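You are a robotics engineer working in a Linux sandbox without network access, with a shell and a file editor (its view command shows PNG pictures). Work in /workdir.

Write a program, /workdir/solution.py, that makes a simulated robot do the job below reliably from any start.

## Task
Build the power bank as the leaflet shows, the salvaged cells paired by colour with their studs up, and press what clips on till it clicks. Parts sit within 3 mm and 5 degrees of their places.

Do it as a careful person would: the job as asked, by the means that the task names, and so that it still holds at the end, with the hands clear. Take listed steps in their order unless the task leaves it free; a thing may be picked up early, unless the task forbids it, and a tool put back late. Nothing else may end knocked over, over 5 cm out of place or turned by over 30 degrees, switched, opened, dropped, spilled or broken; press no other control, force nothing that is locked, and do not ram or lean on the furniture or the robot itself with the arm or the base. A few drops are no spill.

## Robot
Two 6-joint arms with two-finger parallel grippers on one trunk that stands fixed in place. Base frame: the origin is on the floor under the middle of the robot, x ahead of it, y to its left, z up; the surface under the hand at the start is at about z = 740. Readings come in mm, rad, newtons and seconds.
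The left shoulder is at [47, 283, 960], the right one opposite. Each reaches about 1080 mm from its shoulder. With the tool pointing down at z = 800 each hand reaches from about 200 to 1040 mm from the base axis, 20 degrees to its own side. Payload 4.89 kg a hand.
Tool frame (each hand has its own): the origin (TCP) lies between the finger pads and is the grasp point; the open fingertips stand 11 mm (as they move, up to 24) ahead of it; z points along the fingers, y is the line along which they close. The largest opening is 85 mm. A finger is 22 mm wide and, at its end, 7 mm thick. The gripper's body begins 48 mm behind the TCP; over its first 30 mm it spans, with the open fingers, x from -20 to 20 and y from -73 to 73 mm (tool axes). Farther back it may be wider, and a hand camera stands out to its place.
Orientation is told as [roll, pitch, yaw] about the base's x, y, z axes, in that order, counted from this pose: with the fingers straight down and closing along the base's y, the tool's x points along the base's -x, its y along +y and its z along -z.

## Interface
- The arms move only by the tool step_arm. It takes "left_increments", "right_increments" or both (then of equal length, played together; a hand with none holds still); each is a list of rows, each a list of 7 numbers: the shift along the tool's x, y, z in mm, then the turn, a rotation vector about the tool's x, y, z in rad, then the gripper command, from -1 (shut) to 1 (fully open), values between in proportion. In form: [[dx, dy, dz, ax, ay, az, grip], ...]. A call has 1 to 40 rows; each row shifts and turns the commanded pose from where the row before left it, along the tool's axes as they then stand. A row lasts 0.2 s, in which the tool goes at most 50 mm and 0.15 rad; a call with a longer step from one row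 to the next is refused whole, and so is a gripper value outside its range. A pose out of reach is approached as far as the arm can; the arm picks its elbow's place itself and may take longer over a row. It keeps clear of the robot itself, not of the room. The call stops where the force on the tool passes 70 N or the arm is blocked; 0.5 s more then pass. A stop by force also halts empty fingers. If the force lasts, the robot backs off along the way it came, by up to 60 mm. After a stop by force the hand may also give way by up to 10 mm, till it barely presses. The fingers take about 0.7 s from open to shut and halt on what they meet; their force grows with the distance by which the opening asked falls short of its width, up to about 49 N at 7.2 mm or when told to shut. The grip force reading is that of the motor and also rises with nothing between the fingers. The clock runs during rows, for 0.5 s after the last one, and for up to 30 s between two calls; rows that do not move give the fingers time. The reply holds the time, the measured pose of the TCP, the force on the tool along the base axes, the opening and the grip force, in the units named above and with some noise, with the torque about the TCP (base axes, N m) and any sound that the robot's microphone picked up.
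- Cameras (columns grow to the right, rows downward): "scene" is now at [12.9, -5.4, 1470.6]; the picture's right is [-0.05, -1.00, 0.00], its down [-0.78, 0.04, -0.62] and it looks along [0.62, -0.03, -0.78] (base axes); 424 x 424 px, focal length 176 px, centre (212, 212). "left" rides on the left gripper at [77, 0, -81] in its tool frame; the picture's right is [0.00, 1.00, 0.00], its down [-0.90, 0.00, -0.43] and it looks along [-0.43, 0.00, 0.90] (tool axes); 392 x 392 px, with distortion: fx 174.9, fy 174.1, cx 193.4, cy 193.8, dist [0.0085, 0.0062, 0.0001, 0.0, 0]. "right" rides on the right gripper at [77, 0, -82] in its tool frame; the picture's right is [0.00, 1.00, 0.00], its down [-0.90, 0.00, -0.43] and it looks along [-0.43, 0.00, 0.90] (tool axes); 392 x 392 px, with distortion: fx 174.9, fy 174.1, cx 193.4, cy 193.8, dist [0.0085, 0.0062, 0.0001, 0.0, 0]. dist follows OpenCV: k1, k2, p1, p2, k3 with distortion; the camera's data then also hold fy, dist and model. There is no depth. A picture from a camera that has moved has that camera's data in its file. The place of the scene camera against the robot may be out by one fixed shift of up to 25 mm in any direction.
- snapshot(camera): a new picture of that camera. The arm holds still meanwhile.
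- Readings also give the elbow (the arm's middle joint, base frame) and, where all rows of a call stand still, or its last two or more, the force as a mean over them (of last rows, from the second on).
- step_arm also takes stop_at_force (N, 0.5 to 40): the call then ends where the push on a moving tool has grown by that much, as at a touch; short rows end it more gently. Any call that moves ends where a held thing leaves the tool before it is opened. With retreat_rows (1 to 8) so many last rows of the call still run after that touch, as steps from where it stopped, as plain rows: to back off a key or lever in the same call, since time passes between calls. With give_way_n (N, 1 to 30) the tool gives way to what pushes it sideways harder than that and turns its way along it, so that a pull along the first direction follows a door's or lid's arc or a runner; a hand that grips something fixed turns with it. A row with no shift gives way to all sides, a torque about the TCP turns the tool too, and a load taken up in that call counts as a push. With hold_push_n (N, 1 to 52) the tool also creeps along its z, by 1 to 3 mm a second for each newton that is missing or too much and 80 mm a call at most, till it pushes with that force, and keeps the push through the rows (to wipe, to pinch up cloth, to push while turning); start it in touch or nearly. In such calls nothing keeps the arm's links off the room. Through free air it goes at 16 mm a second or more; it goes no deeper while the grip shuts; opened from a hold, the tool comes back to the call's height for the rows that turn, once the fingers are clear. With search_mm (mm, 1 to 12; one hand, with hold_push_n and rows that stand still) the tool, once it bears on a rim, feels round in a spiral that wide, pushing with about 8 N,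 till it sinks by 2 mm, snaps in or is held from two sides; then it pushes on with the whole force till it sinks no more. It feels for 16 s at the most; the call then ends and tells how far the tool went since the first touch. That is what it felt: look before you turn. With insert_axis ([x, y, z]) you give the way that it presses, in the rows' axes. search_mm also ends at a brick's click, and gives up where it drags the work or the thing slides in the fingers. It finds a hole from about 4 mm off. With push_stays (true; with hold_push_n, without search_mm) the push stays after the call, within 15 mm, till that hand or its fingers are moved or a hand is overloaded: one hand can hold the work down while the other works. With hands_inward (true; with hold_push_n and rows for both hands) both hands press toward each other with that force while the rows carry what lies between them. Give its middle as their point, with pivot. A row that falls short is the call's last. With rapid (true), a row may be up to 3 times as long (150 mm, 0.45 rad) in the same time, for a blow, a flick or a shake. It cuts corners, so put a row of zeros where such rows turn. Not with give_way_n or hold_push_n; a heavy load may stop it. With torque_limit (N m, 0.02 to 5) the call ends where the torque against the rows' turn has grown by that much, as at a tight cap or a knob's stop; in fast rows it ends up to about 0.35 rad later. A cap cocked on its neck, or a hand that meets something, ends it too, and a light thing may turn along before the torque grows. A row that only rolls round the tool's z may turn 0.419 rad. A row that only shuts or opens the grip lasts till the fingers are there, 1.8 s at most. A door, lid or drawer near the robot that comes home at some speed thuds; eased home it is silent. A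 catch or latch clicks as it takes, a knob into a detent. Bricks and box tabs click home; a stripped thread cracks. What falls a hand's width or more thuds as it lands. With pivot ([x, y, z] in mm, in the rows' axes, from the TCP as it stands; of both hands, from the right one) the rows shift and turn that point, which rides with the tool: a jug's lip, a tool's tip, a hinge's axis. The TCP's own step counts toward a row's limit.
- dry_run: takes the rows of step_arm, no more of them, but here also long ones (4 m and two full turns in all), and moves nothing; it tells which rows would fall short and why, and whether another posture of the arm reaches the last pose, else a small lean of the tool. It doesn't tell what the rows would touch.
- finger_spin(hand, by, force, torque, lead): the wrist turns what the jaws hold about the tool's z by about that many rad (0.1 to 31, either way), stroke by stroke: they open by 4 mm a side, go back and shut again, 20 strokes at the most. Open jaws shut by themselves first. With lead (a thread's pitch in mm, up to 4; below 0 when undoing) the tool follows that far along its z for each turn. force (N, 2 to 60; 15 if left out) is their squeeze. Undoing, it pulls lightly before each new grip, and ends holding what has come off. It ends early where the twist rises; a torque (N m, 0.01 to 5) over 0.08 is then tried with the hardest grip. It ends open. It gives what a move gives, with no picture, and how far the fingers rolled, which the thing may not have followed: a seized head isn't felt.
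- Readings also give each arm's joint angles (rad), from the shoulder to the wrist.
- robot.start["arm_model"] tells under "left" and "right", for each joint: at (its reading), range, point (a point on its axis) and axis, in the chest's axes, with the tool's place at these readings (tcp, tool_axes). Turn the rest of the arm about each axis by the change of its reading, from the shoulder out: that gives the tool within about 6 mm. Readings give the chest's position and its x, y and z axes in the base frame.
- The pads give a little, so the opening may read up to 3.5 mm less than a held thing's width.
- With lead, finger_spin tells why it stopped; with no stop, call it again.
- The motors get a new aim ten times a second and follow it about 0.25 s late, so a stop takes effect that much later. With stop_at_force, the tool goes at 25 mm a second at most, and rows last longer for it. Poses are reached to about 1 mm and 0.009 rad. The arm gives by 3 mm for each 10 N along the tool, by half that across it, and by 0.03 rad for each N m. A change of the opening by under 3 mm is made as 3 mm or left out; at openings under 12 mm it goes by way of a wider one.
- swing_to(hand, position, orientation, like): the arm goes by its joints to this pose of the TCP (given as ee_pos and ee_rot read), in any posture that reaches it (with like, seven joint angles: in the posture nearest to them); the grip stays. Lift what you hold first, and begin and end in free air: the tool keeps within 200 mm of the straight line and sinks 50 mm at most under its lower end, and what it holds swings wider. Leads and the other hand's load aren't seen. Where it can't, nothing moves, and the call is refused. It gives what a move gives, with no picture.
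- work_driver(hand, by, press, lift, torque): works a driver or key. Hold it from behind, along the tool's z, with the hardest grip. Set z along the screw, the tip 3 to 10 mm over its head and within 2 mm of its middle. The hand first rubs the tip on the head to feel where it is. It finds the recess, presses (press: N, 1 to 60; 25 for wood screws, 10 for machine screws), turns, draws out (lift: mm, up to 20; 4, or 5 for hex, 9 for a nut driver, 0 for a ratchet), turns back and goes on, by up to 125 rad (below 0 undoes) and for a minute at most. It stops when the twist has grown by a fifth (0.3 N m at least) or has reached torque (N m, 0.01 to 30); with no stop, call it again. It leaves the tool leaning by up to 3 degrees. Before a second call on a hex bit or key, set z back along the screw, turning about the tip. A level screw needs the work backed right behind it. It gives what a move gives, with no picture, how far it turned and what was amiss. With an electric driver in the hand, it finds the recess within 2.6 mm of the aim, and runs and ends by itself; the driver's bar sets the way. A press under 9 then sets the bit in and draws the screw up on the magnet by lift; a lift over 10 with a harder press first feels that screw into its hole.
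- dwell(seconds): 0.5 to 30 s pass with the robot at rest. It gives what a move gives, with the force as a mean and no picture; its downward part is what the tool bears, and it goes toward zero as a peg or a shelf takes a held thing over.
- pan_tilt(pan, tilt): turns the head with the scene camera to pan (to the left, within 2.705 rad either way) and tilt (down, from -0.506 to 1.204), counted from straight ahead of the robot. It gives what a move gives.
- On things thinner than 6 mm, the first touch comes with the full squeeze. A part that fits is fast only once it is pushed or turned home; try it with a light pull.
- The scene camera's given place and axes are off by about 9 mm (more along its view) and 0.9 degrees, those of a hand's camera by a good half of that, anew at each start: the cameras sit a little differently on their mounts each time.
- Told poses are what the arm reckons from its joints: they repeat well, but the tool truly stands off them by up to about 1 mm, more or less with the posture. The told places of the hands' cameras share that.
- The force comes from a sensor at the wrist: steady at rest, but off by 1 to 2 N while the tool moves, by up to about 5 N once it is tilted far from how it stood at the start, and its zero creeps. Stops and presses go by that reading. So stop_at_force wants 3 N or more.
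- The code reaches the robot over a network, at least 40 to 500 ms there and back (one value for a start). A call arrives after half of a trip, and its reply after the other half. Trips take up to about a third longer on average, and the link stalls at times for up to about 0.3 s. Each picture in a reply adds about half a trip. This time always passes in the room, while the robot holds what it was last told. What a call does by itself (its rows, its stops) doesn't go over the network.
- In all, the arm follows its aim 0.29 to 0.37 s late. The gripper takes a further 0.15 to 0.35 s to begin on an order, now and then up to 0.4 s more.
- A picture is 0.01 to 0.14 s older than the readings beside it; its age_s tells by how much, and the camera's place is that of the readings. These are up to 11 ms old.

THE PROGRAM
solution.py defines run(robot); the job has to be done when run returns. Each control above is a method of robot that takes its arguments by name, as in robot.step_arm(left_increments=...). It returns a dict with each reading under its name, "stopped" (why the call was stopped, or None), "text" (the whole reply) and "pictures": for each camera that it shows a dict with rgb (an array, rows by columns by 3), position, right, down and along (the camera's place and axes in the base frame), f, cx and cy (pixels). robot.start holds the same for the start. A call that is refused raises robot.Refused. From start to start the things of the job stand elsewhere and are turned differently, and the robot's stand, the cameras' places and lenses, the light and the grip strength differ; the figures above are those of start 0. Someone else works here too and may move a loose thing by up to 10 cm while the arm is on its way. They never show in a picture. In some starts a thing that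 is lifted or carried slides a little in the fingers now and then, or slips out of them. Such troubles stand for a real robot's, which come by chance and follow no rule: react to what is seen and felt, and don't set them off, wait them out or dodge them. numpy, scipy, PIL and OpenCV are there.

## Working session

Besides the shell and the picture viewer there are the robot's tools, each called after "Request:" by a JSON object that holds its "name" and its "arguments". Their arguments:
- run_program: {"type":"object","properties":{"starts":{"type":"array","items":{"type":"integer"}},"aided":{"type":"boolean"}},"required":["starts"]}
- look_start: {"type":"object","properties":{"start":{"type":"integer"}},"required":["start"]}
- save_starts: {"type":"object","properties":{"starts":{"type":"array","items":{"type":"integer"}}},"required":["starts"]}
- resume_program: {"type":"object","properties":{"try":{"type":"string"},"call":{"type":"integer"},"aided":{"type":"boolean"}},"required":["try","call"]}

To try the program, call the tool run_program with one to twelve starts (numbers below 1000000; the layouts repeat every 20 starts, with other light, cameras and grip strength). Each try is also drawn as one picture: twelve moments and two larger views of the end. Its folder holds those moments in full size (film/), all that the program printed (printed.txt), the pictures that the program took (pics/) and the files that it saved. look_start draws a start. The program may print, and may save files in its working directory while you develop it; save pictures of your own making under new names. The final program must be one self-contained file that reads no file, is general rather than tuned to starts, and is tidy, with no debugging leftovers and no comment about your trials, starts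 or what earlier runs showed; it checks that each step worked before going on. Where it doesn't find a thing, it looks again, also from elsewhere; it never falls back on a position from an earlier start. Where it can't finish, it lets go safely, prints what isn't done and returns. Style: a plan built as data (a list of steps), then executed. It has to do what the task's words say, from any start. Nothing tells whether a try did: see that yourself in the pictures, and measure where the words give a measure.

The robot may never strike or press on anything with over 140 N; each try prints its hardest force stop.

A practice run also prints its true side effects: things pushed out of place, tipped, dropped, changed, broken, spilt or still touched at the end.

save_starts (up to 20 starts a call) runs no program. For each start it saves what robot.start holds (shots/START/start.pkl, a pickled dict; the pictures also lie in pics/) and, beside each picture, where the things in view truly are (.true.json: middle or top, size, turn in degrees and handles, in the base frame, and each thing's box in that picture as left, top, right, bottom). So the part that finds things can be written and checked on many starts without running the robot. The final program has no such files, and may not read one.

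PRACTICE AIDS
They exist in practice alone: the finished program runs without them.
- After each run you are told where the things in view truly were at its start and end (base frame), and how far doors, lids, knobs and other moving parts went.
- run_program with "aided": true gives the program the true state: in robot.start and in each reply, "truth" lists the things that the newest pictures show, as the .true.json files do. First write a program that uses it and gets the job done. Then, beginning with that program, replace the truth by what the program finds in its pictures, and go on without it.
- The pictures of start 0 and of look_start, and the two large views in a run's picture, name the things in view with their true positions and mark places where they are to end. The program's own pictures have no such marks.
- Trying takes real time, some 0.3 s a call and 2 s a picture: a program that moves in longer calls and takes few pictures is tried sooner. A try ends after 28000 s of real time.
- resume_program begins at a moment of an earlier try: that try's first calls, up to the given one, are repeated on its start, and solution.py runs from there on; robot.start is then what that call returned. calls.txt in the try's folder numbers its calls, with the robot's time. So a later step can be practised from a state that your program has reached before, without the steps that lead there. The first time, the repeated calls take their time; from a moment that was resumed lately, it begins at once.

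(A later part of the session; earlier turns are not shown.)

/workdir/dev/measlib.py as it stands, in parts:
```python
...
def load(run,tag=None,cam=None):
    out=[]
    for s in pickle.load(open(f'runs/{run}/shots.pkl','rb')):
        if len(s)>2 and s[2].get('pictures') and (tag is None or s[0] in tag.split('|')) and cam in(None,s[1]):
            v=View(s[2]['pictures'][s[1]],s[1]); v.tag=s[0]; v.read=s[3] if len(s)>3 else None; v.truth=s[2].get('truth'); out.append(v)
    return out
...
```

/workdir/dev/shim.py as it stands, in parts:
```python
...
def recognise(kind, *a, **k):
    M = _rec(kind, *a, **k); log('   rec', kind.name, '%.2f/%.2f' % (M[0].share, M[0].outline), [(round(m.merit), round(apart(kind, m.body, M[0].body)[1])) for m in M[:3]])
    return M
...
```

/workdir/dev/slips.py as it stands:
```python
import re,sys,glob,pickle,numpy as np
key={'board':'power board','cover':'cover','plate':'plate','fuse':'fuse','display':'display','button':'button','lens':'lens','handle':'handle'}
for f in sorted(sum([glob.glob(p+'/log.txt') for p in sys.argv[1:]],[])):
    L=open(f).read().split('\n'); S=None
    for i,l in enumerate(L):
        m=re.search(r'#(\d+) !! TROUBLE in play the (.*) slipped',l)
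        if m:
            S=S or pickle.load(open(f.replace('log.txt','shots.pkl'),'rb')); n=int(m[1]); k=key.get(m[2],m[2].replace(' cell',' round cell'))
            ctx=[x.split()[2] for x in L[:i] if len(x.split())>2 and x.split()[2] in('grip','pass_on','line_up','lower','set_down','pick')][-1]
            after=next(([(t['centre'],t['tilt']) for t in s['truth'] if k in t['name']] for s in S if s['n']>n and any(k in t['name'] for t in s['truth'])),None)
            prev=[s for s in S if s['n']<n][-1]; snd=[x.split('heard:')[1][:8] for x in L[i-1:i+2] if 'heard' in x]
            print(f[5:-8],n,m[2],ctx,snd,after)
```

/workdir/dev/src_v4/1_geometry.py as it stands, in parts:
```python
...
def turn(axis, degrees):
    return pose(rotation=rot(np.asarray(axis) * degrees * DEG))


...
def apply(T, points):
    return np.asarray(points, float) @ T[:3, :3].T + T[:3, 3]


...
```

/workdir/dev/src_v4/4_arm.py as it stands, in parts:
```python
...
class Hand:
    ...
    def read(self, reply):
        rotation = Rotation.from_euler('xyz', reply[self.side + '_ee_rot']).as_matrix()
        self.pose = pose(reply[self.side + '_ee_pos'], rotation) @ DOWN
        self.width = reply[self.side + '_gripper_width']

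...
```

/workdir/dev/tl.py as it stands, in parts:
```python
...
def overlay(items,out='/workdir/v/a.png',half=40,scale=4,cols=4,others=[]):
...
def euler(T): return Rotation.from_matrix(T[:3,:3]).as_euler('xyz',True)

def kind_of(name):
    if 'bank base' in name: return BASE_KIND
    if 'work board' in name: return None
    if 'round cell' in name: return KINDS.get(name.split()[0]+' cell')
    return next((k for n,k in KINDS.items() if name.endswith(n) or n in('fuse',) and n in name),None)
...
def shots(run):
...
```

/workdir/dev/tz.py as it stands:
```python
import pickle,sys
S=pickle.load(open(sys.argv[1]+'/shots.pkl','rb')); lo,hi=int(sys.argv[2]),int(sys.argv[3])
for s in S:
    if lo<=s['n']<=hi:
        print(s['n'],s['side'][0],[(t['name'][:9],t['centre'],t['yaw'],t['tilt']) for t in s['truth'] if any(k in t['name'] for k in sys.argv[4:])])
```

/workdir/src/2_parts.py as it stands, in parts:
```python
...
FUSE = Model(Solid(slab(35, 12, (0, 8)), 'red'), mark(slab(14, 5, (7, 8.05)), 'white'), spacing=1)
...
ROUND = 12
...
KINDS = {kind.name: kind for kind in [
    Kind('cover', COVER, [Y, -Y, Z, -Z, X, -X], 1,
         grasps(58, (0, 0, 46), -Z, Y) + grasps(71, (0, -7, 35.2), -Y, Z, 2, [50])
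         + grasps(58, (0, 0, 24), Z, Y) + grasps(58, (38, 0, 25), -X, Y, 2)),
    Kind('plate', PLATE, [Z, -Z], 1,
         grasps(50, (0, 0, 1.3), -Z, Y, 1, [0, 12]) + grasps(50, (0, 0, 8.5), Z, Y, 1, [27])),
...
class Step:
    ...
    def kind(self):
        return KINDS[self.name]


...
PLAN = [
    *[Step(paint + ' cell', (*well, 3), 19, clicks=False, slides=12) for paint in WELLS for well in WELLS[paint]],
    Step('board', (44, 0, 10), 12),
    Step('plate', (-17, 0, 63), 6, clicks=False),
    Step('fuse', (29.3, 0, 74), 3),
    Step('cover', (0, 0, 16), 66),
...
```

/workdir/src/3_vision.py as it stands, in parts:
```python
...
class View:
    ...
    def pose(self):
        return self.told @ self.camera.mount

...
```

Request:
{"name": "run_program", "arguments": {"starts": [46,53,56,44,40,41,48,50,42,43,45,59], "aided": true}}

```text
start 46: the program ran to its end; ended at 920 s after 483 calls; force stops 0; side effects: none; picture: runs/028_start46/film.png
truly, at the start (base frame, mm): green round cell middle [576.0, 280.0, 778.0], turned -15.0 degrees; green round cell middle [709.0, 206.0, 778.0], turned -14.0 degrees; pink round cell middle [656.0, 366.0, 778.0], turned -4.0 degrees; pink round cell middle [600.0, 160.0, 778.0], turned -14.0 degrees; blue round cell middle [740.0, 266.0, 778.0], turned 28.0 degrees; blue round cell middle [648.0, 174.0, 778.0], turned -118.0 degrees; white contact plate middle [763.0, 134.0, 751.0], turned 111.0 degrees; blue power board middle [653.0, -55.0, 755.0], turned -50.0 degrees; red fuse link middle [440.0, 142.0, 744.0], turned 148.0 degrees; orange power bank cover middle [670.0, -253.0, 775.0], turned 92.0 degrees; charge display middle [502.0, -166.0, 750.0], turned 1.0 degrees; green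 power button middle [702.0, 133.0, 751.0], turned 78.0 degrees; white torch lens middle [796.0, -152.0, 753.0], turned -168.0 degrees; black carrying handle middle [729.0, -44.0, 752.0], turned 130.0 degrees; power bank base middle [649.0, 50.0, 757.0], turned -90.0 degrees; beige work board middle [759.0, 50.0, 747.0], turned -90.0 degrees
truly, at the end (base frame, mm): orange power bank cover middle [650.0, 49.0, 798.0], turned -91.0 degrees; charge display middle [638.0, 84.0, 837.0], turned -91.0 degrees; green power button middle [637.0, 44.0, 837.0], turned 47.0 degrees; white torch lens middle [636.0, 10.0, 839.0], turned -140.0 degrees; black carrying handle middle [667.0, 49.0, 843.0], turned 89.0 degrees; black barrel plug middle [458.0, -454.0, 745.0], turned -90.0 degrees; black barrel plug middle [458.0, -506.0, 745.0], turned -90.0 degrees; black lead middle [352.0, -480.0, 742.0]; blue slim plug middle [457.0, -570.0, 744.0], turned -90.0 degrees; blue lead middle [353.0, -596.0, 742.0]; blue wide plug middle [458.0, -622.0, 744.0], turned -90.0 degrees; red slim plug middle [457.0, -686.0, 744.0], turned -90.0 degrees
pink cell: the pink cell slipped out of the fingers
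The power bank is built.

start 53: the program ran to its end; ended at 999 s after 498 calls; force stops 0; side effects: none; picture: runs/028_start53/film.png
truly, at the start (base frame, mm): green round cell middle [509.0, 215.0, 778.0], turned -90.0 degrees; green round cell middle [703.0, 119.0, 778.0], turned 159.0 degrees; pink round cell middle [557.0, 296.0, 778.0], turned 12.0 degrees; pink round cell middle [509.0, 160.0, 778.0], turned -90.0 degrees; blue round cell middle [603.0, 217.0, 778.0], turned -169.0 degrees; blue round cell middle [535.0, 91.0, 778.0], turned 95.0 degrees; white contact plate middle [630.0, 309.0, 751.0], turned 175.0 degrees; blue power board middle [435.0, -88.0, 752.0], turned -180.0 degrees; red fuse link middle [470.0, 7.0, 750.0], turned 69.0 degrees; orange power bank cover middle [596.0, -125.0, 775.0], turned -163.0 degrees; charge display middle [496.0, -99.0, 750.0], turned -87.0 degrees; green power button middle [677.0, 47.0, 751.0], turned 51.0 degrees; white torch lens middle [555.0, -302.0, 753.0], turned 103.0 degrees; black carrying handle middle [590.0, -237.0, 752.0], turned -19.0 degrees; power bank base middle [599.0, 0.0, 757.0], turned -90.0 degrees; beige work board middle [709.0, 0.0, 747.0], turned -90.0 degrees
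truly, at the end (base frame, mm): orange power bank cover middle [601.0, -1.0, 798.0], turned -90.0 degrees; charge display middle [588.0, 33.0, 837.0], turned -90.0 degrees; green power button middle [588.0, -7.0, 837.0], turned 20.0 degrees; white torch lens middle [588.0, -41.0, 839.0], turned 128.0 degrees; black carrying handle middle [618.0, -1.0, 843.0], turned 90.0 degrees; black barrel plug middle [408.0, -504.0, 745.0], turned -90.0 degrees; black barrel plug middle [408.0, -556.0, 745.0], turned -90.0 degrees; black lead middle [302.0, -530.0, 742.0]; blue slim plug middle [407.0, -620.0, 744.0], turned -90.0 degrees; blue wide plug middle [408.0, -672.0, 744.0], turned -90.0 degrees; blue lead middle [303.0, -646.0, 742.0]; red slim plug middle [407.0, -736.0, 744.0], turned -90.0 degrees
The power bank is built.

start 56: the program ran to its end; ended at 1009 s after 458 calls; force stops 0; side effects: none; picture: runs/028_start56/film.png
truly, at the start (base frame, mm): green round cell middle [509.0, 165.0, 778.0], turned -90.0 degrees; green round cell middle [695.0, 69.0, 778.0], turned 36.0 degrees; pink round cell middle [552.0, 248.0, 778.0], turned 4.0 degrees; pink round cell middle [529.0, 65.0, 778.0], turned -122.0 degrees; blue round cell middle [611.0, 151.0, 778.0], turned -123.0 degrees; blue round cell middle [569.0, 110.0, 778.0], turned -90.0 degrees; white contact plate middle [699.0, 228.0, 751.0], turned 66.0 degrees; blue power board middle [513.0, -327.0, 755.0], turned 21.0 degrees; red fuse link middle [466.0, 175.0, 750.0], turned -70.0 degrees; orange power bank cover middle [706.0, -342.0, 775.0], turned 155.0 degrees; charge display middle [610.0, -148.0, 750.0], turned 86.0 degrees; green power button middle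 [730.0, -23.0, 751.0], turned -118.0 degrees; white torch lens middle [444.0, -197.0, 751.0], turned 179.0 degrees; black carrying handle middle [701.0, -184.0, 752.0], turned -81.0 degrees; leaflet middle [868.0, -50.0, 879.0], turned -90.0 degrees; beige work board middle [709.0, -50.0, 747.0], turned -90.0 degrees
truly, at the end (base frame, mm): orange power bank cover middle [601.0, -51.0, 798.0], turned -89.0 degrees; charge display middle [588.0, -17.0, 837.0], turned -89.0 degrees; green power button middle [588.0, -57.0, 837.0], turned -112.0 degrees; white torch lens middle [589.0, -91.0, 839.0], turned -178.0 degrees; black carrying handle middle [618.0, -51.0, 843.0], turned 90.0 degrees; black barrel plug middle [408.0, -554.0, 745.0], turned -90.0 degrees; black barrel plug middle [408.0, -606.0, 745.0], turned -90.0 degrees; black lead middle [302.0, -580.0, 742.0]; blue slim plug middle [407.0, -670.0, 744.0], turned -90.0 degrees; blue wide plug middle [408.0, -722.0, 744.0], turned -90.0 degrees; blue lead middle [303.0, -696.0, 742.0]; red slim plug middle [407.0, -786.0, 744.0], turned -90.0 degrees
The power bank is built.

start 44: the program ran to its end; ended at 821 s after 475 calls; force stops 0; side effects: none; picture: runs/028_start44/film.png
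truly, at the start (base frame, mm): green round cell middle [559.0, 265.0, 778.0], turned -90.0 degrees; green round cell middle [682.0, 237.0, 778.0], turned -96.0 degrees; pink round cell middle [601.0, 448.0, 772.0], turned 46.0 degrees; pink round cell middle [559.0, 210.0, 778.0], turned -90.0 degrees; blue round cell middle [681.0, 308.0, 778.0], turned -109.0 degrees; blue round cell middle [598.0, 192.0, 778.0], turned -166.0 degrees; white contact plate middle [559.0, 107.0, 751.0], turned 132.0 degrees; blue power board middle [551.0, -247.0, 755.0], turned -106.0 degrees; red fuse link middle [489.0, 196.0, 744.0], turned 87.0 degrees; orange power bank cover middle [765.0, -67.0, 775.0], turned -98.0 degrees; charge display middle [510.0, -149.0, 750.0], turned -7.0 degrees; green power button middle [641.0, 256.0, 751.0], turned -174.0 degrees; white torch lens middle [654.0, -249.0, 753.0], turned -44.0 degrees; black carrying handle middle [632.0, -79.0, 752.0], turned 61.0 degrees; power bank base middle [649.0, 50.0, 757.0], turned -90.0 degrees; beige work board middle [759.0, 50.0, 747.0], turned -90.0 degrees
truly, at the end (base frame, mm): orange power bank cover middle [651.0, 50.0, 798.0], turned -91.0 degrees; charge display middle [638.0, 85.0, 837.0], turned -90.0 degrees; green power button middle [638.0, 45.0, 837.0], turned 157.0 degrees; white torch lens middle [638.0, 11.0, 839.0], turned -17.0 degrees; black carrying handle middle [668.0, 50.0, 843.0], turned 89.0 degrees; black barrel plug middle [458.0, -454.0, 745.0], turned -90.0 degrees; black barrel plug middle [458.0, -506.0, 745.0], turned -90.0 degrees; black lead middle [352.0, -480.0, 742.0]; blue slim plug middle [457.0, -570.0, 744.0], turned -90.0 degrees; blue wide plug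 middle [458.0, -622.0, 744.0], turned -90.0 degrees; blue lead middle [352.0, -596.0, 742.0]; red slim plug middle [457.0, -686.0, 744.0], turned -90.0 degrees
The power bank is built.

start 40: the program ran to its end; ended at 887 s after 516 calls; force stops 0; side effects: none; picture: runs/028_start40/film.png
truly, at the start (base frame, mm): green round cell middle [577.0, 244.0, 778.0], turned -47.0 degrees; green round cell middle [669.0, 119.0, 778.0], turned -23.0 degrees; pink round cell middle [600.0, 283.0, 778.0], turned -109.0 degrees; pink round cell middle [559.0, 160.0, 778.0], turned -90.0 degrees; blue round cell middle [672.0, 259.0, 778.0], turned -100.0 degrees; blue round cell middle [630.0, 192.0, 778.0], turned 39.0 degrees; white contact plate middle [764.0, 276.0, 751.0], turned -118.0 degrees; blue power board middle [640.0, -108.0, 755.0], turned -158.0 degrees; red fuse link middle [423.0, 119.0, 744.0], turned -153.0 degrees; orange power bank cover middle [666.0, -279.0, 775.0], turned -14.0 degrees; charge display middle [760.0, -99.0, 750.0], turned -19.0 degrees; green power button middle [768.0, 192.0, 751.0], turned 176.0 degrees; white torch lens middle [791.0, -45.0, 753.0], turned -24.0 degrees; black carrying handle middle [552.0, -186.0, 752.0], turned 27.0 degrees; power bank base middle [649.0, 0.0, 757.0], turned -90.0 degrees; beige work board middle [759.0, 0.0, 747.0], turned -90.0 degrees
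truly, at the end (base frame, mm): orange power bank cover middle [651.0, 0.0, 798.0], turned -90.0 degrees; charge display middle [638.0, 34.0, 837.0], turned -90.0 degrees; green power button middle [638.0, -6.0, 837.0], turned 152.0 degrees; white torch lens middle [638.0, -40.0, 839.0], turned -22.0 degrees; black carrying handle middle [668.0, 0.0, 843.0], turned 90.0 degrees; black barrel plug middle [458.0, -504.0, 745.0], turned -90.0 degrees; black barrel plug middle [458.0, -556.0, 745.0], turned -90.0 degrees; black lead middle [352.0, -530.0, 742.0]; blue slim plug middle [457.0, -620.0, 744.0], turned -90.0 degrees; blue lead middle [352.0, -646.0, 742.0]; blue wide plug middle [458.0, -672.0, 744.0], turned -90.0 degrees; red slim plug middle [457.0, -736.0, 744.0], turned -90.0 degrees
blue cell: the blue cell slipped out of the fingers
fuse: the fuse is not between the fingers
The power bank is built.

start 41: the program ran to its end; ended at 1012 s after 514 calls; force stops 0; side effects: none; picture: runs/028_start41/film.png
truly, at the start (base frame, mm): green round cell middle [544.0, 206.0, 778.0], turned 23.0 degrees; green round cell middle [619.0, 180.0, 778.0], turned 109.0 degrees; pink round cell middle [593.0, 277.0, 778.0], turned -101.0 degrees; pink round cell middle [509.0, 160.0, 778.0], turned -90.0 degrees; blue round cell middle [649.0, 239.0, 778.0], turned -13.0 degrees; blue round cell middle [582.0, 141.0, 778.0], turned -54.0 degrees; white contact plate middle [717.0, 231.0, 751.0], turned 113.0 degrees; blue power board middle [482.0, -283.0, 755.0], turned 76.0 degrees; red fuse link middle [445.0, 289.0, 748.0], turned 107.0 degrees; orange power bank cover middle [711.0, -139.0, 775.0], turned -92.0 degrees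; charge display middle [555.0, -109.0, 750.0], turned 142.0 degrees; green power button middle [545.0, 30.0, 751.0], turned -91.0 degrees; white torch lens middle [441.0, -211.0, 750.0], turned -69.0 degrees; black carrying handle middle [642.0, -264.0, 752.0], turned 102.0 degrees; power bank base middle [599.0, 0.0, 757.0], turned -90.0 degrees; beige work board middle [709.0, 0.0, 747.0], turned -90.0 degrees
truly, at the end (base frame, mm): orange power bank cover middle [602.0, 0.0, 798.0], turned -89.0 degrees; charge display middle [588.0, 34.0, 837.0], turned -89.0 degrees; green power button middle [589.0, -6.0, 837.0], turned -86.0 degrees; white torch lens middle [589.0, -40.0, 839.0], turned -61.0 degrees; black carrying handle middle [619.0, 0.0, 843.0], turned 91.0 degrees; black barrel plug middle [408.0, -504.0, 745.0], turned -90.0 degrees; black barrel plug middle [408.0, -556.0, 745.0], turned -90.0 degrees; blue slim plug middle [407.0, -620.0, 744.0], turned -90.0 degrees; black lead middle [302.0, -530.0, 742.0]; blue wide plug middle [408.0, -672.0, 744.0], turned -90.0 degrees; blue lead middle [302.0, -646.0, 742.0]; red slim plug middle [407.0, -736.0, 744.0], turned -90.0 degrees
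The power bank is built.

start 48: the program ran to its end; ended at 900 s after 454 calls; force stops 0; side effects: none; picture: runs/028_start48/film.png
truly, at the start (base frame, mm): green round cell middle [537.0, 204.0, 778.0], turned -69.0 degrees; green round cell middle [661.0, 127.0, 778.0], turned 50.0 degrees; pink round cell middle [582.0, 352.0, 772.0], turned -107.0 degrees; pink round cell middle [509.0, 160.0, 778.0], turned -90.0 degrees; blue round cell middle [716.0, 249.0, 778.0], turned -179.0 degrees; blue round cell middle [570.0, 132.0, 778.0], turned 13.0 degrees; white contact plate middle [472.0, 301.0, 751.0], turned 66.0 degrees; blue power board middle [459.0, -157.0, 755.0], turned -124.0 degrees; red fuse link middle [464.0, 55.0, 750.0], turned 57.0 degrees; orange power bank cover middle [459.0, -278.0, 775.0], turned 0.0 degrees; charge display middle [701.0, -272.0, 750.0], turned -69.0 degrees; green power button middle [659.0, -44.0, 751.0], turned 27.0 degrees; white torch lens middle [717.0, -140.0, 753.0], turned 91.0 degrees; black carrying handle middle [459.0, -229.0, 752.0], turned 0.0 degrees; power bank base middle [599.0, 0.0, 757.0], turned -90.0 degrees; leaflet middle [868.0, 0.0, 879.0], turned -90.0 degrees
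truly, at the end (base frame, mm): orange power bank cover middle [601.0, 0.0, 798.0], turned -90.0 degrees; black carrying handle middle [618.0, 0.0, 843.0], turned 90.0 degrees; black barrel plug middle [408.0, -504.0, 745.0], turned -90.0 degrees; black barrel plug middle [408.0, -556.0, 745.0], turned -90.0 degrees; blue slim plug middle [407.0, -620.0, 744.0], turned -90.0 degrees; black lead middle [302.0, -530.0, 742.0]; blue wide plug middle [408.0, -672.0, 744.0], turned -90.0 degrees; blue lead middle [302.0, -646.0, 742.0]; red slim plug middle [407.0, -736.0, 744.0], turned -90.0 degrees
blue cell: the blue cell slipped out of the fingers
The power bank is built.

start 50: the program ran to its end; ended at 988 s after 521 calls; force stops 0; side effects: none; picture: runs/028_start50/film.png
truly, at the start (base frame, mm): green round cell middle [609.0, 315.0, 778.0], turned -90.0 degrees; green round cell middle [762.0, 274.0, 778.0], turned -115.0 degrees; pink round cell middle [666.0, 473.0, 749.0], turned 179.0 degrees; pink round cell middle [645.0, 295.0, 778.0], turned -128.0 degrees; blue round cell middle [729.0, 315.0, 778.0], turned -90.0 degrees; blue round cell middle [705.0, 224.0, 778.0], turned -164.0 degrees; white contact plate middle [738.0, 400.0, 751.0], turned -47.0 degrees; blue power board middle [782.0, -157.0, 755.0], turned 147.0 degrees; red fuse link middle [540.0, 268.0, 747.0], turned -99.0 degrees; orange power bank cover middle [621.0, -204.0, 775.0], turned 15.0 degrees; charge display middle [645.0, -125.0, 750.0], turned -123.0 degrees; green power button middle [780.0, 134.0, 751.0], turned -16.0 degrees; white torch lens middle [679.0, -72.0, 753.0], turned 65.0 degrees; black carrying handle middle [864.0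, -169.0, 752.0], turned -45.0 degrees; power bank base middle [699.0, 100.0, 757.0], turned -90.0 degrees; beige work board middle [809.0, 100.0, 747.0], turned -90.0 degrees
truly, at the end (base frame, mm): orange power bank cover middle [701.0, 100.0, 798.0], turned -90.0 degrees; charge display middle [688.0, 134.0, 837.0], turned -90.0 degrees; green power button middle [688.0, 94.0, 837.0], turned -19.0 degrees; white torch lens middle [688.0, 60.0, 839.0], turned 66.0 degrees; black carrying handle middle [718.0, 100.0, 843.0], turned 90.0 degrees; black lead middle [402.0, -430.0, 742.0]; black barrel plug middle [508.0, -456.0, 745.0], turned -90.0 degrees; blue lead middle [402.0, -546.0, 742.0]; blue slim plug middle [507.0, -520.0, 744.0], turned -90.0 degrees; black barrel plug middle [508.0, -404.0, 745.0], turned -90.0 degrees; blue wide plug middle [508.0, -572.0, 744.0], turned -90.0 degrees; red slim plug middle [507.0, -636.0, 744.0], turned -90.0 degrees
fuse: the fingers did not close on the fuse
The power bank is built.

start 42: the program ran to its end; ended at 929 s after 509 calls; force stops 0; side effects: none; picture: runs/028_start42/film.png
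truly, at the start (base frame, mm): green round cell middle [509.0, 115.0, 778.0], turned -90.0 degrees; green round cell middle [640.0, 8.0, 778.0], turned 93.0 degrees; pink round cell middle [559.0, 200.0, 778.0], turned -32.0 degrees; pink round cell middle [509.0, 60.0, 778.0], turned -90.0 degrees; blue round cell middle [680.0, 160.0, 778.0], turned -55.0 degrees; blue round cell middle [574.0, 96.0, 778.0], turned 118.0 degrees; white contact plate middle [714.0, 90.0, 751.0], turned -90.0 degrees; blue power board middle [543.0, -223.0, 755.0], turned -48.0 degrees; red fuse link middle [440.0, 20.0, 747.0], turned -114.0 degrees; orange power bank cover middle [691.0, -362.0, 775.0], turned 8.0 degrees; charge display middle [470.0, -156.0, 750.0], turned 179.0 degrees; green power button middle [441.0, -97.0, 745.0], turned 134.0 degrees; white torch lens middle [551.0, -284.0, 753.0], turned -16.0 degrees; black carrying handle middle [694.0, -171.0, 752.0], turned 88.0 degrees; power bank base middle [599.0, -100.0, 757.0], turned -90.0 degrees; black barrel plug middle [408.0, -604.0, 745.0], turned -90.0 degrees
truly, at the end (base frame, mm): orange power bank cover middle [601.0, -100.0, 798.0], turned -89.0 degrees; charge display middle [588.0, -66.0, 837.0], turned -89.0 degrees; green power button middle [588.0, -106.0, 837.0], turned 108.0 degrees; white torch lens middle [589.0, -140.0, 839.0], turned -12.0 degrees; black carrying handle middle [618.0, -99.0, 843.0], turned 91.0 degrees; black barrel plug middle [408.0, -604.0, 745.0], turned -90.0 degrees; black barrel plug middle [408.0, -656.0, 745.0], turned -90.0 degrees; black lead middle [302.0, -630.0, 742.0]; blue slim plug middle [407.0, -720.0, 744.0], turned -90.0 degrees; blue wide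 plug middle [408.0, -772.0, 744.0], turned -90.0 degrees; blue lead middle [303.0, -746.0, 742.0]
The power bank is built.

start 43: the program ran to its end; ended at 1141 s after 563 calls; force stops 0; side effects: none; picture: runs/028_start43/film.png
truly, at the start (base frame, mm): green round cell middle [582.0, 163.0, 778.0], turned 70.0 degrees; green round cell middle [676.0, 40.0, 778.0], turned -26.0 degrees; pink round cell middle [605.0, 238.0, 778.0], turned -141.0 degrees; pink round cell middle [561.0, 49.0, 778.0], turned -90.0 degrees; blue round cell middle [667.0, 193.0, 778.0], turned -15.0 degrees; blue round cell middle [597.0, 106.0, 778.0], turned -16.0 degrees; white contact plate middle [693.0, 297.0, 751.0], turned -127.0 degrees; blue power board middle [720.0, -133.0, 755.0], turned -34.0 degrees; red fuse link middle [523.0, 86.0, 750.0], turned 77.0 degrees; orange power bank cover middle [761.0, -314.0, 775.0], turned 104.0 degrees; charge display middle [517.0, -291.0, 750.0], turned -148.0 degrees; green power button middle [549.0, -60.0, 751.0], turned -90.0 degrees; white torch lens middle [573.0, -162.0, 753.0], turned 82.0 degrees; black carrying handle middle [646.0, -294.0, 752.0], turned -170.0 degrees; power bank base middle [649.0, -50.0, 757.0], turned -90.0 degrees; beige work board middle [759.0, -50.0, 747.0], turned -90.0 degrees
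truly, at the end (base frame, mm): orange power bank cover middle [652.0, -52.0, 798.0], turned -90.0 degrees; charge display middle [639.0, -18.0, 837.0], turned -90.0 degrees; green power button middle [639.0, -58.0, 837.0], turned -117.0 degrees; white torch lens middle [639.0, -92.0, 839.0], turned 51.0 degrees; black carrying handle middle [669.0, -52.0, 843.0], turned 90.0 degrees; black barrel plug middle [458.0, -554.0, 745.0], turned -90.0 degrees; black barrel plug middle [458.0, -606.0, 745.0], turned -90.0 degrees; black lead middle [352.0, -580.0, 742.0]; blue slim plug middle [457.0, -670.0, 744.0], turned -90.0 degrees; blue lead middle [352.0, -696.0, 742.0]; blue wide plug middle [458.0, -722.0, 744.0], turned -90.0 degrees; red slim plug middle [457.0, -786.0, 744.0], turned -90.0 degrees
plate: the plate slipped out of the fingers
The power bank is built.

start 45: the program ran to its end; ended at 862 s after 477 calls; force stops 0; side effects: none; picture: runs/028_start45/film.png
truly, at the start (base frame, mm): green round cell middle [559.0, 165.0, 778.0], turned -90.0 degrees; green round cell middle [713.0, 16.0, 778.0], turned -113.0 degrees; pink round cell middle [672.0, 197.0, 778.0], turned 112.0 degrees; pink round cell middle [622.0, 147.0, 778.0], turned -8.0 degrees; blue round cell middle [711.0, 173.0, 778.0], turned 37.0 degrees; blue round cell middle [654.0, 63.0, 778.0], turned 29.0 degrees; white contact plate middle [755.0, 93.0, 751.0], turned 168.0 degrees; blue power board middle [529.0, -233.0, 755.0], turned -4.0 degrees; orange power bank cover middle [747.0, -174.0, 775.0], turned 88.0 degrees; charge display middle [768.0, -324.0, 750.0], turned -114.0 degrees; green power button middle [744.0, 215.0, 751.0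], turned -124.0 degrees; white torch lens middle [627.0, -141.0, 753.0], turned -95.0 degrees; black carrying handle middle [561.0, -348.0, 752.0], turned 103.0 degrees; power bank base middle [649.0, -50.0, 757.0], turned -90.0 degrees; black barrel plug middle [458.0, -554.0, 745.0], turned -90.0 degrees; beige work board middle [759.0, -50.0, 747.0], turned -90.0 degrees
truly, at the end (base frame, mm): orange power bank cover middle [651.0, -52.0, 798.0], turned -90.0 degrees; charge display middle [638.0, -18.0, 837.0], turned -90.0 degrees; green power button middle [638.0, -58.0, 837.0], turned -160.0 degrees; white torch lens middle [639.0, -92.0, 839.0], turned -150.0 degrees; black carrying handle middle [668.0, -52.0, 843.0], turned 90.0 degrees; black barrel plug middle [458.0, -554.0, 745.0], turned -90.0 degrees; black barrel plug middle [458.0, -606.0, 745.0], turned -90.0 degrees; black lead middle [352.0, -580.0, 742.0]; blue slim plug middle [457.0, -670.0, 744.0], turned -90.0 degrees; blue lead middle [353.0, -696.0, 742.0]; blue wide plug middle [458.0, -722.0, 744.0], turned -90.0 degrees; red slim plug middle [457.0, -786.0, 744.0], turned -90.0 degrees
The power bank is built.

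start 59: the program ran to its end; ended at 1059 s after 554 calls; force stops 0; side effects: none; picture: runs/028_start59/film.png
truly, at the start (base frame, mm): green round cell middle [509.0, 215.0, 778.0], turned -90.0 degrees; green round cell middle [593.0, 147.0, 778.0], turned 64.0 degrees; pink round cell middle [569.0, 270.0, 778.0], turned -90.0 degrees; pink round cell middle [509.0, 160.0, 778.0], turned -90.0 degrees; blue round cell middle [586.0, 207.0, 778.0], turned -179.0 degrees; blue round cell middle [533.0, 98.0, 778.0], turned 134.0 degrees; white contact plate middle [718.0, 268.0, 751.0], turned 7.0 degrees; blue power board middle [454.0, -184.0, 752.0], turned -159.0 degrees; red fuse link middle [459.0, 181.0, 750.0], turned 175.0 degrees; orange power bank cover middle [668.0, -221.0, 775.0], turned 10.0 degrees; charge display middle [583.0, -116.0, 750.0], turned -11.0 degrees; green power button middle [716.0, 153.0, 751.0], turned 62.0 degrees; white torch lens middle [495.0, -269.0, 753.0], turned -61.0 degrees; black carrying handle middle [734.0, -86.0, 752.0], turned 78.0 degrees; power bank base middle [599.0, 0.0, 757.0], turned -90.0 degrees; leaflet middle [868.0, 0.0, 879.0], turned -90.0 degrees
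truly, at the end (base frame, mm): orange power bank cover middle [603.0, 1.0, 798.0], turned -89.0 degrees; charge display middle [589.0, 34.0, 837.0], turned -89.0 degrees; green power button middle [590.0, -6.0, 837.0], turned 29.0 degrees; white torch lens middle [590.0, -40.0, 839.0], turned -36.0 degrees; black carrying handle middle [620.0, 1.0, 843.0], turned 91.0 degrees; black barrel plug middle [408.0, -504.0, 745.0], turned -90.0 degrees; black barrel plug middle [408.0, -556.0, 745.0], turned -90.0 degrees; black lead middle [302.0, -530.0, 742.0]; blue slim plug middle [407.0, -620.0, 744.0], turned -90.0 degrees; blue wide plug middle [408.0, -672.0, 744.0], turned -90.0 degrees; blue lead middle [302.0, -646.0, 742.0]; red slim plug middle [407.0, -736.0, 744.0], turned -90.0 degrees
display: the display is not between the fingers
The power bank is built.
```

```bash
cd /workdir && cp -r src dev/src_v5 && cat > dev/ver.py <<'EOF'
"""true offsets of the parts from their homes, in the last shot that shows them together with the base"""
exec(open('/workdir/dev/tl.py').read())
for run in sorted(sum((glob.glob(a) for a in sys.argv[1:]),[])):
    S=pickle.load(open(run+'/shots.pkl','rb')); out=[]
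    for k,step in enumerate(PLAN):
        for d in S[::-1]:
            if d['done']<=k: out.append(step.name[:3]+':?'); break
            base=[t for t in d['truth'] if 'bank base' in t['name']]
            if not base: continue
            T=pose(np.array(base[0]['centre'])-(0,0,11))@turn(Z,base[0]['yaw'])
            due=apply(T,np.array(step.home)+step.kind.model.centre)
            ts=[t for t in d['truth'] if kind_of(t['name']) is step.kind]
            if not ts: continue
            t=min(ts,key=lambda t:np.linalg.norm(t['centre']-due)); e=(t['centre']-due)@T[:3,:3]
            if np.linalg.norm(e)>15: continue
            dy=(t['yaw']-base[0]['yaw']+180)%360-180
            if step.kind.spins==ROUND: dy=0
            if step.kind.spins==2: dy=(dy+90)%180-90
            out.append('%s:%.0f,%.0f,%.0f|%d,%d'%(step.name[:3],*(np.round(e)+0),dy,t['tilt'])); break
    print(run[-7:],' '.join(out))
EOF
python3 dev/ver.py 'runs/028*'; grep -l "leant\|pop\|thud" runs/028*/log.txt; grep -h "leant" runs/028*/log.txt | cut -c1-250 | head
```

```text
start40 gre:1,-1,0|0,0 gre:0,0,0|0,0 pin:0,0,0|0,0 pin:0,0,0|0,0 blu:0,0,0|0,0 blu:0,0,0|0,0 boa:0,0,1|0,0 pla:0,0,0|0,0 fus:1,0,0|0,0 cov:0,0,1|0,0 dis:0,0,0|0,0 but:0,0,0|0,0 len:0,0,0|0,0 han:0,0,0|0,0
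start41 gre:0,0,0|0,0 gre:1,-1,0|0,0 pin:0,0,0|0,0 pin:0,0,0|0,0 blu:0,0,0|0,0 blu:0,0,0|0,0 boa:-1,-1,1|0,0 pla:-1,0,0|0,0 fus:1,0,0|0,0 cov:0,0,1|0,0 dis:0,0,0|0,0 but:0,0,0|0,0 len:0,-1,0|0,0 han:0,0,0|0,0
start42 gre:-1,0,0|0,0 gre:0,0,0|0,0 pin:0,1,0|0,0 pin:0,1,0|0,0 blu:-1,0,0|0,0 blu:0,0,0|0,0 boa:0,0,1|0,0 pla:-1,0,0|0,0 fus:0,0,0|0,0 cov:0,0,1|0,0 dis:0,1,0|0,0 but:0,0,0|0,0 len:0,0,0|0,0 han:-1,0,0|0,0
start43 gre:0,0,0|0,0 gre:0,0,0|0,0 pin:0,0,0|0,0 pin:0,0,0|0,0 blu:1,0,0|0,0 blu:0,0,0|0,0 boa:0,0,1|-1,0 pla:0,0,0|0,0 fus:0,1,0|0,0 cov:0,0,1|0,0 dis:0,0,0|0,0 but:0,0,0|0,0 len:0,0,0|0,0 han:0,0,0|0,0
start44 gre:0,0,0|0,0 gre:-1,1,0|0,0 pin:0,0,0|0,0 pin:-1,1,0|0,0 blu:0,0,0|0,0 blu:-1,1,0|0,0 boa:0,0,1|-1,0 pla:-1,0,0|-1,0 fus:0,0,0|-1,0 cov:0,0,1|-1,0 dis:-1,0,0|0,0 but:-1,0,0|0,0 len:-1,0,0|0,0 han:0,0,0|-1,0
start45 gre:0,0,0|0,0 gre:0,0,0|0,0 pin:0,0,0|0,0 pin:0,0,0|0,0 blu:0,0,0|0,0 blu:0,0,0|0,0 boa:0,0,1|0,0 pla:0,1,0|0,0 fus:1,1,0|0,0 cov:0,0,1|0,0 dis:0,0,0|0,0 but:0,0,0|0,0 len:0,1,0|0,0 han:0,0,0|0,0
start46 gre:0,0,0|0,0 gre:0,0,0|0,0 pin:0,0,0|0,0 pin:-1,0,0|0,0 blu:0,0,0|0,0 blu:0,0,0|0,0 boa:0,0,1|0,0 pla:0,1,0|0,0 fus:0,0,0|0,0 cov:0,0,1|0,0 dis:-1,0,0|0,0 but:-1,0,0|0,0 len:-1,0,0|0,0 han:0,0,0|0,0
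start48 gre:0,0,0|0,0 gre:0,0,0|0,0 pin:-1,1,0|0,0 pin:0,0,0|0,0 blu:0,0,0|0,0 blu:0,0,0|0,0 boa:0,0,1|0,0 pla:0,0,0|0,0 fus:0,0,0|0,0 cov:0,0,1|0,0 dis:0,0,0|0,0 but:0,0,0|0,0 len:0,0,0|0,0 han:0,0,0|0,0
start50 gre:0,0,0|0,0 gre:0,0,0|0,0 pin:0,0,0|0,0 pin:0,0,0|0,0 blu:0,0,0|0,0 blu:0,0,0|0,0 boa:0,0,1|0,0 pla:1,0,0|0,0 fus:1,0,0|0,0 cov:0,0,1|0,0 dis:0,0,0|0,0 but:0,0,0|0,0 len:0,0,0|0,0 han:0,0,0|0,0
start53 gre:0,0,0|0,0 gre:0,0,0|0,0 pin:0,0,0|0,0 pin:0,0,0|0,0 blu:0,0,0|0,0 blu:0,0,0|0,0 boa:0,0,1|-1,0 pla:-1,0,0|0,0 fus:0,0,0|0,0 cov:0,0,1|0,0 dis:0,0,0|0,0 but:0,0,0|0,0 len:0,0,0|0,0 han:0,0,0|0,0
start56 gre:0,0,0|0,0 gre:1,0,0|0,0 pin:0,0,0|0,0 pin:1,1,0|0,0 blu:0,0,0|0,0 blu:1,0,0|0,0 boa:0,0,1|-1,0 pla:1,0,0|-1,0 fus:0,0,0|1,0 cov:0,0,1|0,0 dis:0,1,0|0,0 but:0,0,0|0,0 len:0,0,0|0,0 han:0,0,0|-1,0
start59 gre:0,0,0|0,0 gre:0,0,0|0,0 pin:0,-1,0|0,0 pin:1,0,0|0,0 blu:0,-1,0|0,0 blu:1,-1,0|0,0 boa:-1,-1,1|-1,0 pla:1,-1,0|0,0 fus:1,0,0|0,0 cov:0,0,1|0,0 dis:1,0,0|0,0 but:1,0,0|0,0 len:1,-1,0|0,0 han:0,0,0|0,0
runs/028_start43/log.txt
```

View /workdir/runs/028_start48/film.png

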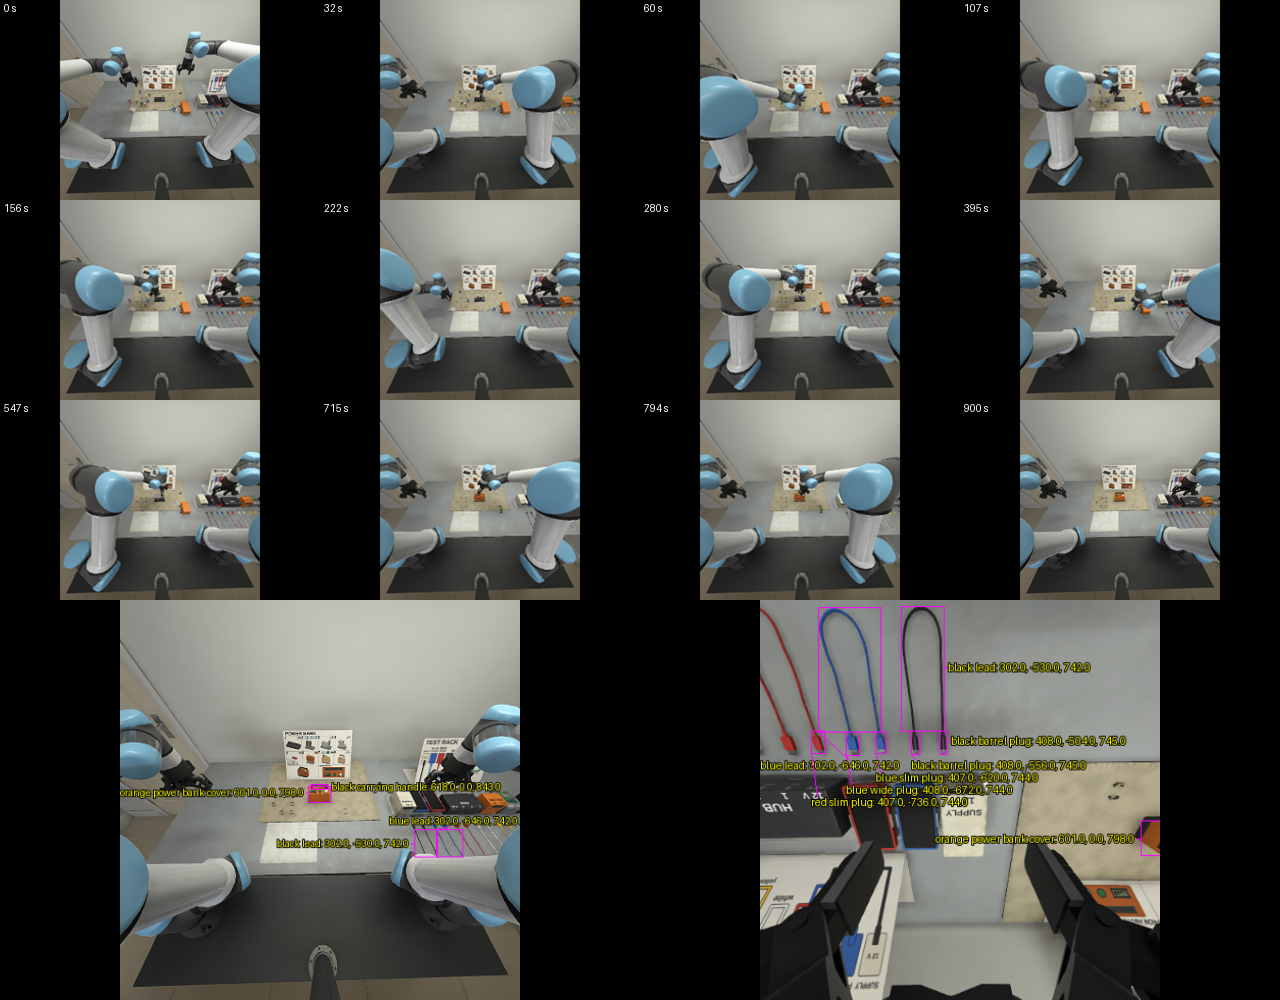

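```bash
cd /workdir && python3 dev/slips.py 'runs/028*' | cut -c1-220; for s in 43 50 59 40; do echo "--- $s"; n=$(grep -m1 -n "TROUBLE" runs/028_start$s/log.txt | cut -d: -f1); sed -n "$((n-12)),$((n+3))p" runs/028_start$s/log.txt | cut -c1-210; done
```

```text
028_start40 175 blue cell grip [] [([671.0, 259.0, 778.0], 0), ([663.0, -10.0, 781.0], 0)]
028_start43 264 plate line_up [' thud | '] [([697.0, 105.0, 756.0], 11)]
028_start46 130 pink cell grip [] [([656.0, 366.0, 778.0], 0), ([663.0, 67.0, 781.0], 0)]
028_start48 165 blue cell grip [] [([716.0, 249.0, 778.0], 0), ([612.0, -10.0, 781.0], 0)]
--- 43
 491 #253    rec plate 0.81/0.87 [(2974, 0), (2678, 180), (2672, 180)]
 491 #253 examine plate 2 [738.4 227.3 751.7] [   0.    -0.  -127.6] [([739.0, 229.0, 751.0], -127.0, 0)]
 491 #253 pick l [738.4 227.3 768.4][-0.   0.  52.4] 64
 504 #259    arm l [6] [738.8, 227.4, 767.6] F [-1.1, -0.6, 0.7] w 64.0 
 504 #260    fit pick 1 moved [0.  0.1 0.2] [ 0. -0. -0.]
 504 #260    rate pick merit 2372 share 0.66 outline 0.93 view 1.00
 504 #260    fit pick 3 moved [-0.   0.1  0.2] [ 0. -0. -0.]
 507 #261 grip l 49.6 off [ 0.3  0.  -0.9][0.  0.3 0. ]
 507 #262    held plate truth-exp in tool [-1.7  0.7  1. ] tilt 0 yaw -128.0 [   0.     0.3 -127.9]
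 510 #263 insert l
 510 #263 line_up
 512 #264    arm l [] [669.5, 23.0, 890.0] F [-0.5, 0.8, -0.2] w 47.2 heard: thud | stopped in row 9 (left hand): the held thing left the tool; the commanded pose is now the measured one
 512 #264 !! TROUBLE in play the plate slipped out of the fingers
 512 #264 free_hands
 514 #265 ==== STEP plate 7
 522 #269    rec plate -0.64/0.09 [(-604, 0), (-637, 180), (-645, 180)]
--- 50
 520 #280 work l [699.2 100.  746. ][  0.    0.  -90.2] [([700.0, 100.0, 757.0], -90.0, 0)]
 520 #280    fit sits 2 moved [-0.2 -0.5  0.8] [ 0.1  0.6 -0. ]
 520 #280    rate sits merit 1262 share 0.79 outline 0.82 view 0.45
 520 #280 ==== STEP fuse 8
 528 #284    rec fuse 0.43/0.62 [(213, 0), (156, 180), (95, 90)]
 528 #284 examine fuse 2 [540.2 269.  744.4] [-180.     0.    83.2] [([540.0, 268.0, 747.0], -99.0, 32)]
 528 #284 shift_aside
 528 #284 pick l [531.4 270.1 766.7][ -0.  -15.   -6.8] 49.0
 533 #286    arm l [6] [531.1, 270.5, 766.4] F [0.4, 0.3, 1.2] w 49.3 
 533 #287    fit pick 1 moved [-1.1  0.5 -0. ] [-0.   0.   4.7]
 533 #287    rate pick merit -489 share -0.94 outline 0.57 view 1.00
 533 #287    fit pick 3 moved [ 0.   0.5 -0.1] [-0.   0.   0.2]
 539 #290 !! TROUBLE in close_on the fingers did not close on the fuse
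 539 #290 free_hands
 541 #291 ==== STEP fuse 8
 548 #295    rec fuse -0.95/0.32 [(-359, 0), (-362, 180), (-371, 20)]
--- 59
 665 #352    rate locate_work merit 11738 share 0.89 outline 0.82 view 0.99
 665 #352 work r [601.2  -0.7 746. ][  0.    0.  -89.6] [([601.0, 0.0, 757.0], -90.0, 0)]
 665 #352    fit sits 2 moved [ 0.  -0.   0.2] [ 0.2 -0.   0. ]
 665 #352    rate sits merit 4346 share 0.94 outline 0.99 view 0.40
 665 #352 ==== STEP display 10
 672 #356    rec display 0.73/1.00 [(850, 0), (498, 180), (85, 180)]
 672 #356 examine display 2 [ 583.6 -116.4  750.6] [ -0.   -0.  -11.7] [([583.0, -116.0, 750.0], -11.0, 0)]
 672 #356 shift_aside
 672 #356 pick r [ 583.6 -116.4  770.4][-0.   0.  78.3] 48.0
 690 #362    arm r [6] [583.6, -116.3, 770.4] F [0.2, 0.4, 0.4] w 48.0 
 690 #363    fit pick 1 moved [-0.1 -0.4 -0. ] [-0.  -0.   0.4]
 690 #363    rate pick merit -957 share -0.95 outline 0.14 view 1.00
 692 #364 !! TROUBLE in pick the display is not between the fingers
 692 #364 free_hands
 694 #365 ==== STEP display 10
 700 #369    rec display -0.97/0.06 [(-450, 0), (-450, 180), (-499, 179)]
--- 40
 253 #161 ==== STEP blue cell 5
 260 #165    rec blue cell 0.73/0.83 [(707, 0), (384, 180)]
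 260 #165    rec plate 0.69/0.83 [(2352, 0), (2062, 180), (2055, 180)]
 260 #165 examine blue cell 2 [672. 259. 778.] [-0.  -0.  -8.1] [([672.0, 259.0, 778.0], -100.0, 0), ([663.0, -10.0, 781.0], 4.0, 0)]
 260 #165 pick l [672.  259.  823.8][-0.  -0.  -8.1] 32
 270 #171    arm l [6] [672.0, 259.4, 824.7] F [0.2, 0.0, 0.0] w 32.1 
 270 #172    fit pick 1 moved [ 0.3 -0.  -0.1] [ 0.  -0.  -0.8]
 270 #172    rate pick merit 613 share 0.76 outline 0.99 view 0.85
 270 #172    fit pick 3 moved [ 0.  0. -0.] [ 0. -0. -1.]
 272 #173 grip l 18.4 off [-0.1  0.   0.9][0.  0.2 0. ]
 272 #174    held blue cell truth-exp in tool [-0.1 -0.7 -1.2] tilt 0 yaw -100.0 [ 0.3  0.4 -8.6]
 273 #175    arm l [] [671.7, 259.3, 854.0] F [0.7, -0.2, -0.6] w 14.3 stopped in row 5 (left hand): the held thing left the tool; the commanded pose is now the measured one
 273 #175 !! TROUBLE in play the blue cell slipped out of the fingers
 273 #175 free_hands
 275 #176 ==== STEP blue cell 5
 282 #180    rec blue cell 0.73/0.80 [(713, 0), (388, 180)]
```

```bash
cd /workdir && python3 dev/tz.py runs/028_start50 282 330 fuse | awk '{k=$0; sub(/^[0-9]+ [lr] /,"",k); if(k!=p && k!="[]")print; if(k!="[]")p=k}'; ./lg 028_start50 291 345 | grep -v "   rec \|lower" | head -30; python3 dev/tz.py runs/028_start59 354 390 display | awk '{k=$0; sub(/^[0-9]+ [lr] /,"",k); if(k!=p && k!="[]")print; if(k!="[]")p=k}'; grep -h "examine fuse\|examine lens" runs/028_start4[12]/log.txt runs/028_start56/log.txt runs/021_start9/log.txt | cut -c1-150
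```

```text
282 l [('red fuse ', [540.0, 268.0, 747.0], -99.0, 32)]
287 l [('red fuse ', [495.0, 303.0, 744.0], -87.0, 0)]
 541 #291 ==== STEP fuse 8
 555 #299 examine fuse 0 [540.3 269.6 744.3] [-180.     0.    83.4] [([495.0, 303.0, 744.0], -87.0, 0)]
 555 #299 survey
 580 #316 stock 6 cov(620,-202|73) han(863,-168|87) dis(644,-125|81) but(779,133|84) len(679,-70|62) fus(494,303|60)
 592 #321 examine fuse 2 [494.  303.5 744.2] [-0. -0. 93.] [([495.0, 303.0, 744.0], -87.0, 0)]
 599 #325 work l [699.3  99.9 746. ][  0.    0.  -90.2] [([700.0, 100.0, 757.0], -90.0, 0)]
 599 #325 pick l [494.  303.5 767. ][  0.   0. -87.] 26
 612 #333 grip l 11.9 off [-0.1  0.  -0.2][ 0.  -0.1  0. ]
 612 #334    held fuse truth-exp in tool [-0.2 -0.5  0.3] tilt 0 yaw -87.0 [-0.1  0.1 92.8]
 614 #335 insert l
 614 #335 line_up
 617 #337    held fuse truth-exp in tool [-0.2 -0.4  0.5] tilt 0 yaw -90.0 [ 0.  -0.3 90.2]
 628 #343 clicks {'click': 1}
 628 #343 finish
 628 #343 sits
354 r [('charge di', [583.0, -116.0, 750.0], -11.0, 0)]
363 r [('charge di', [527.0, -121.0, 750.0], -13.0, 0)]
 474 #248 examine fuse 2 [445.4 289.8 748.4] [-24.6   7.5 105.9] [([445.0, 289.0, 748.0], 107.0, 25)]
 502 #262 examine fuse 2 [489.  301.3 750.2] [ -0.   -0.  107.5] [([488.0, 300.0, 750.0], 108.0, 0)]
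 841 #430 examine lens 2 [ 440.8 -210.7  750.8] [  2.3 -21.6  -6.4] [([441.0, -211.0, 750.0], -69.0, 23)]
 868 #444 examine lens 2 [ 469.5 -199.   753.2] [-0.  -0.  -5.7] [([469.0, -199.0, 753.0], -67.0, 0)]
 477 #275 examine fuse 2 [441.   21.1 747.9] [-14.9  -7.1  66.6] [([440.0, 20.0, 747.0], -114.0, 17)]
 502 #289 examine fuse 2 [490.    2.6 750.3] [-0.   0.  66.2] [([489.0, 1.0, 750.0], -114.0, 0)]
 793 #439 examine lens 2 [ 552.3 -283.6  753. ] [-0.   0.  -3.1] [([551.0, -284.0, 753.0], -16.0, 0)]
 552 #261 examine fuse 2 [466.4 174.4 749.9] [ -0.    0.  109.2] [([466.0, 175.0, 750.0], -70.0, 0)]
 826 #379 examine lens 2 [ 444.4 -197.3  751.8] [ -0.5 -35.7   2.5] [([444.0, -197.0, 751.0], 179.0, 35)]
 857 #393 examine lens 2 [ 468.8 -150.2  753.3] [-0.  -0.  -1.9] [([469.0, -150.0, 753.0], -180.0, 0)]
 476 #257 examine fuse 2 [443.5 163.8 748.7] [ -8.1 -11.7  34.6] [([442.0, 164.0, 748.0], -146.0, 14)]
 507 #275 examine fuse 2 [490.3  98.7 750.2] [ 0.   0.  34.4] [([489.0, 99.0, 750.0], -146.0, 0)]
 788 #412 examine lens 2 [ 628.  -162.1  753.3] [ 0.  -0.   3.8] [([628.0, -162.0, 753.0], -159.0, 0)]
```

```bash
cd /workdir && cat > /tmp/c.py <<'EOF'
exec(open('/workdir/dev/tl.py').read())
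V={v.n:v for v in shots('/workdir/runs/028_start50')}
k=KINDS['fuse']; vs=[V[282],V[284]]
others=[b for b in vs[0].loose if b.model is not FUSE]
spot=[b for b in vs[0].loose if b.model is FUSE][0].centre; print(spot, vs[0].ground.origin)
M=recognise(k,vs,spot,vs[0].ground,others)
for m in M: print(m.body.centre,euler(m.body.pose),round(m.merit),'%.2f %.2f %.2f'%(m.share,m.outline,m.crisp))
overlay([(v,m.body) for m in M[:4] for v in vs],half=25,scale=6)
EOF
python3 /tmp/c.py
```

```text
[538.92 269.08 744.12] [698.14 100.35 746.  ]
[540.24 269.02 744.41] [-180.      0.     83.24] 213 0.43 0.62 0.30
[540.09 268.98 744.55] [ 0.   0.  83.2] 156 0.33 0.64 0.32
[541.19 269.72 745.99] [90.    0.   85.24] 95 0.23 0.48 0.24
```

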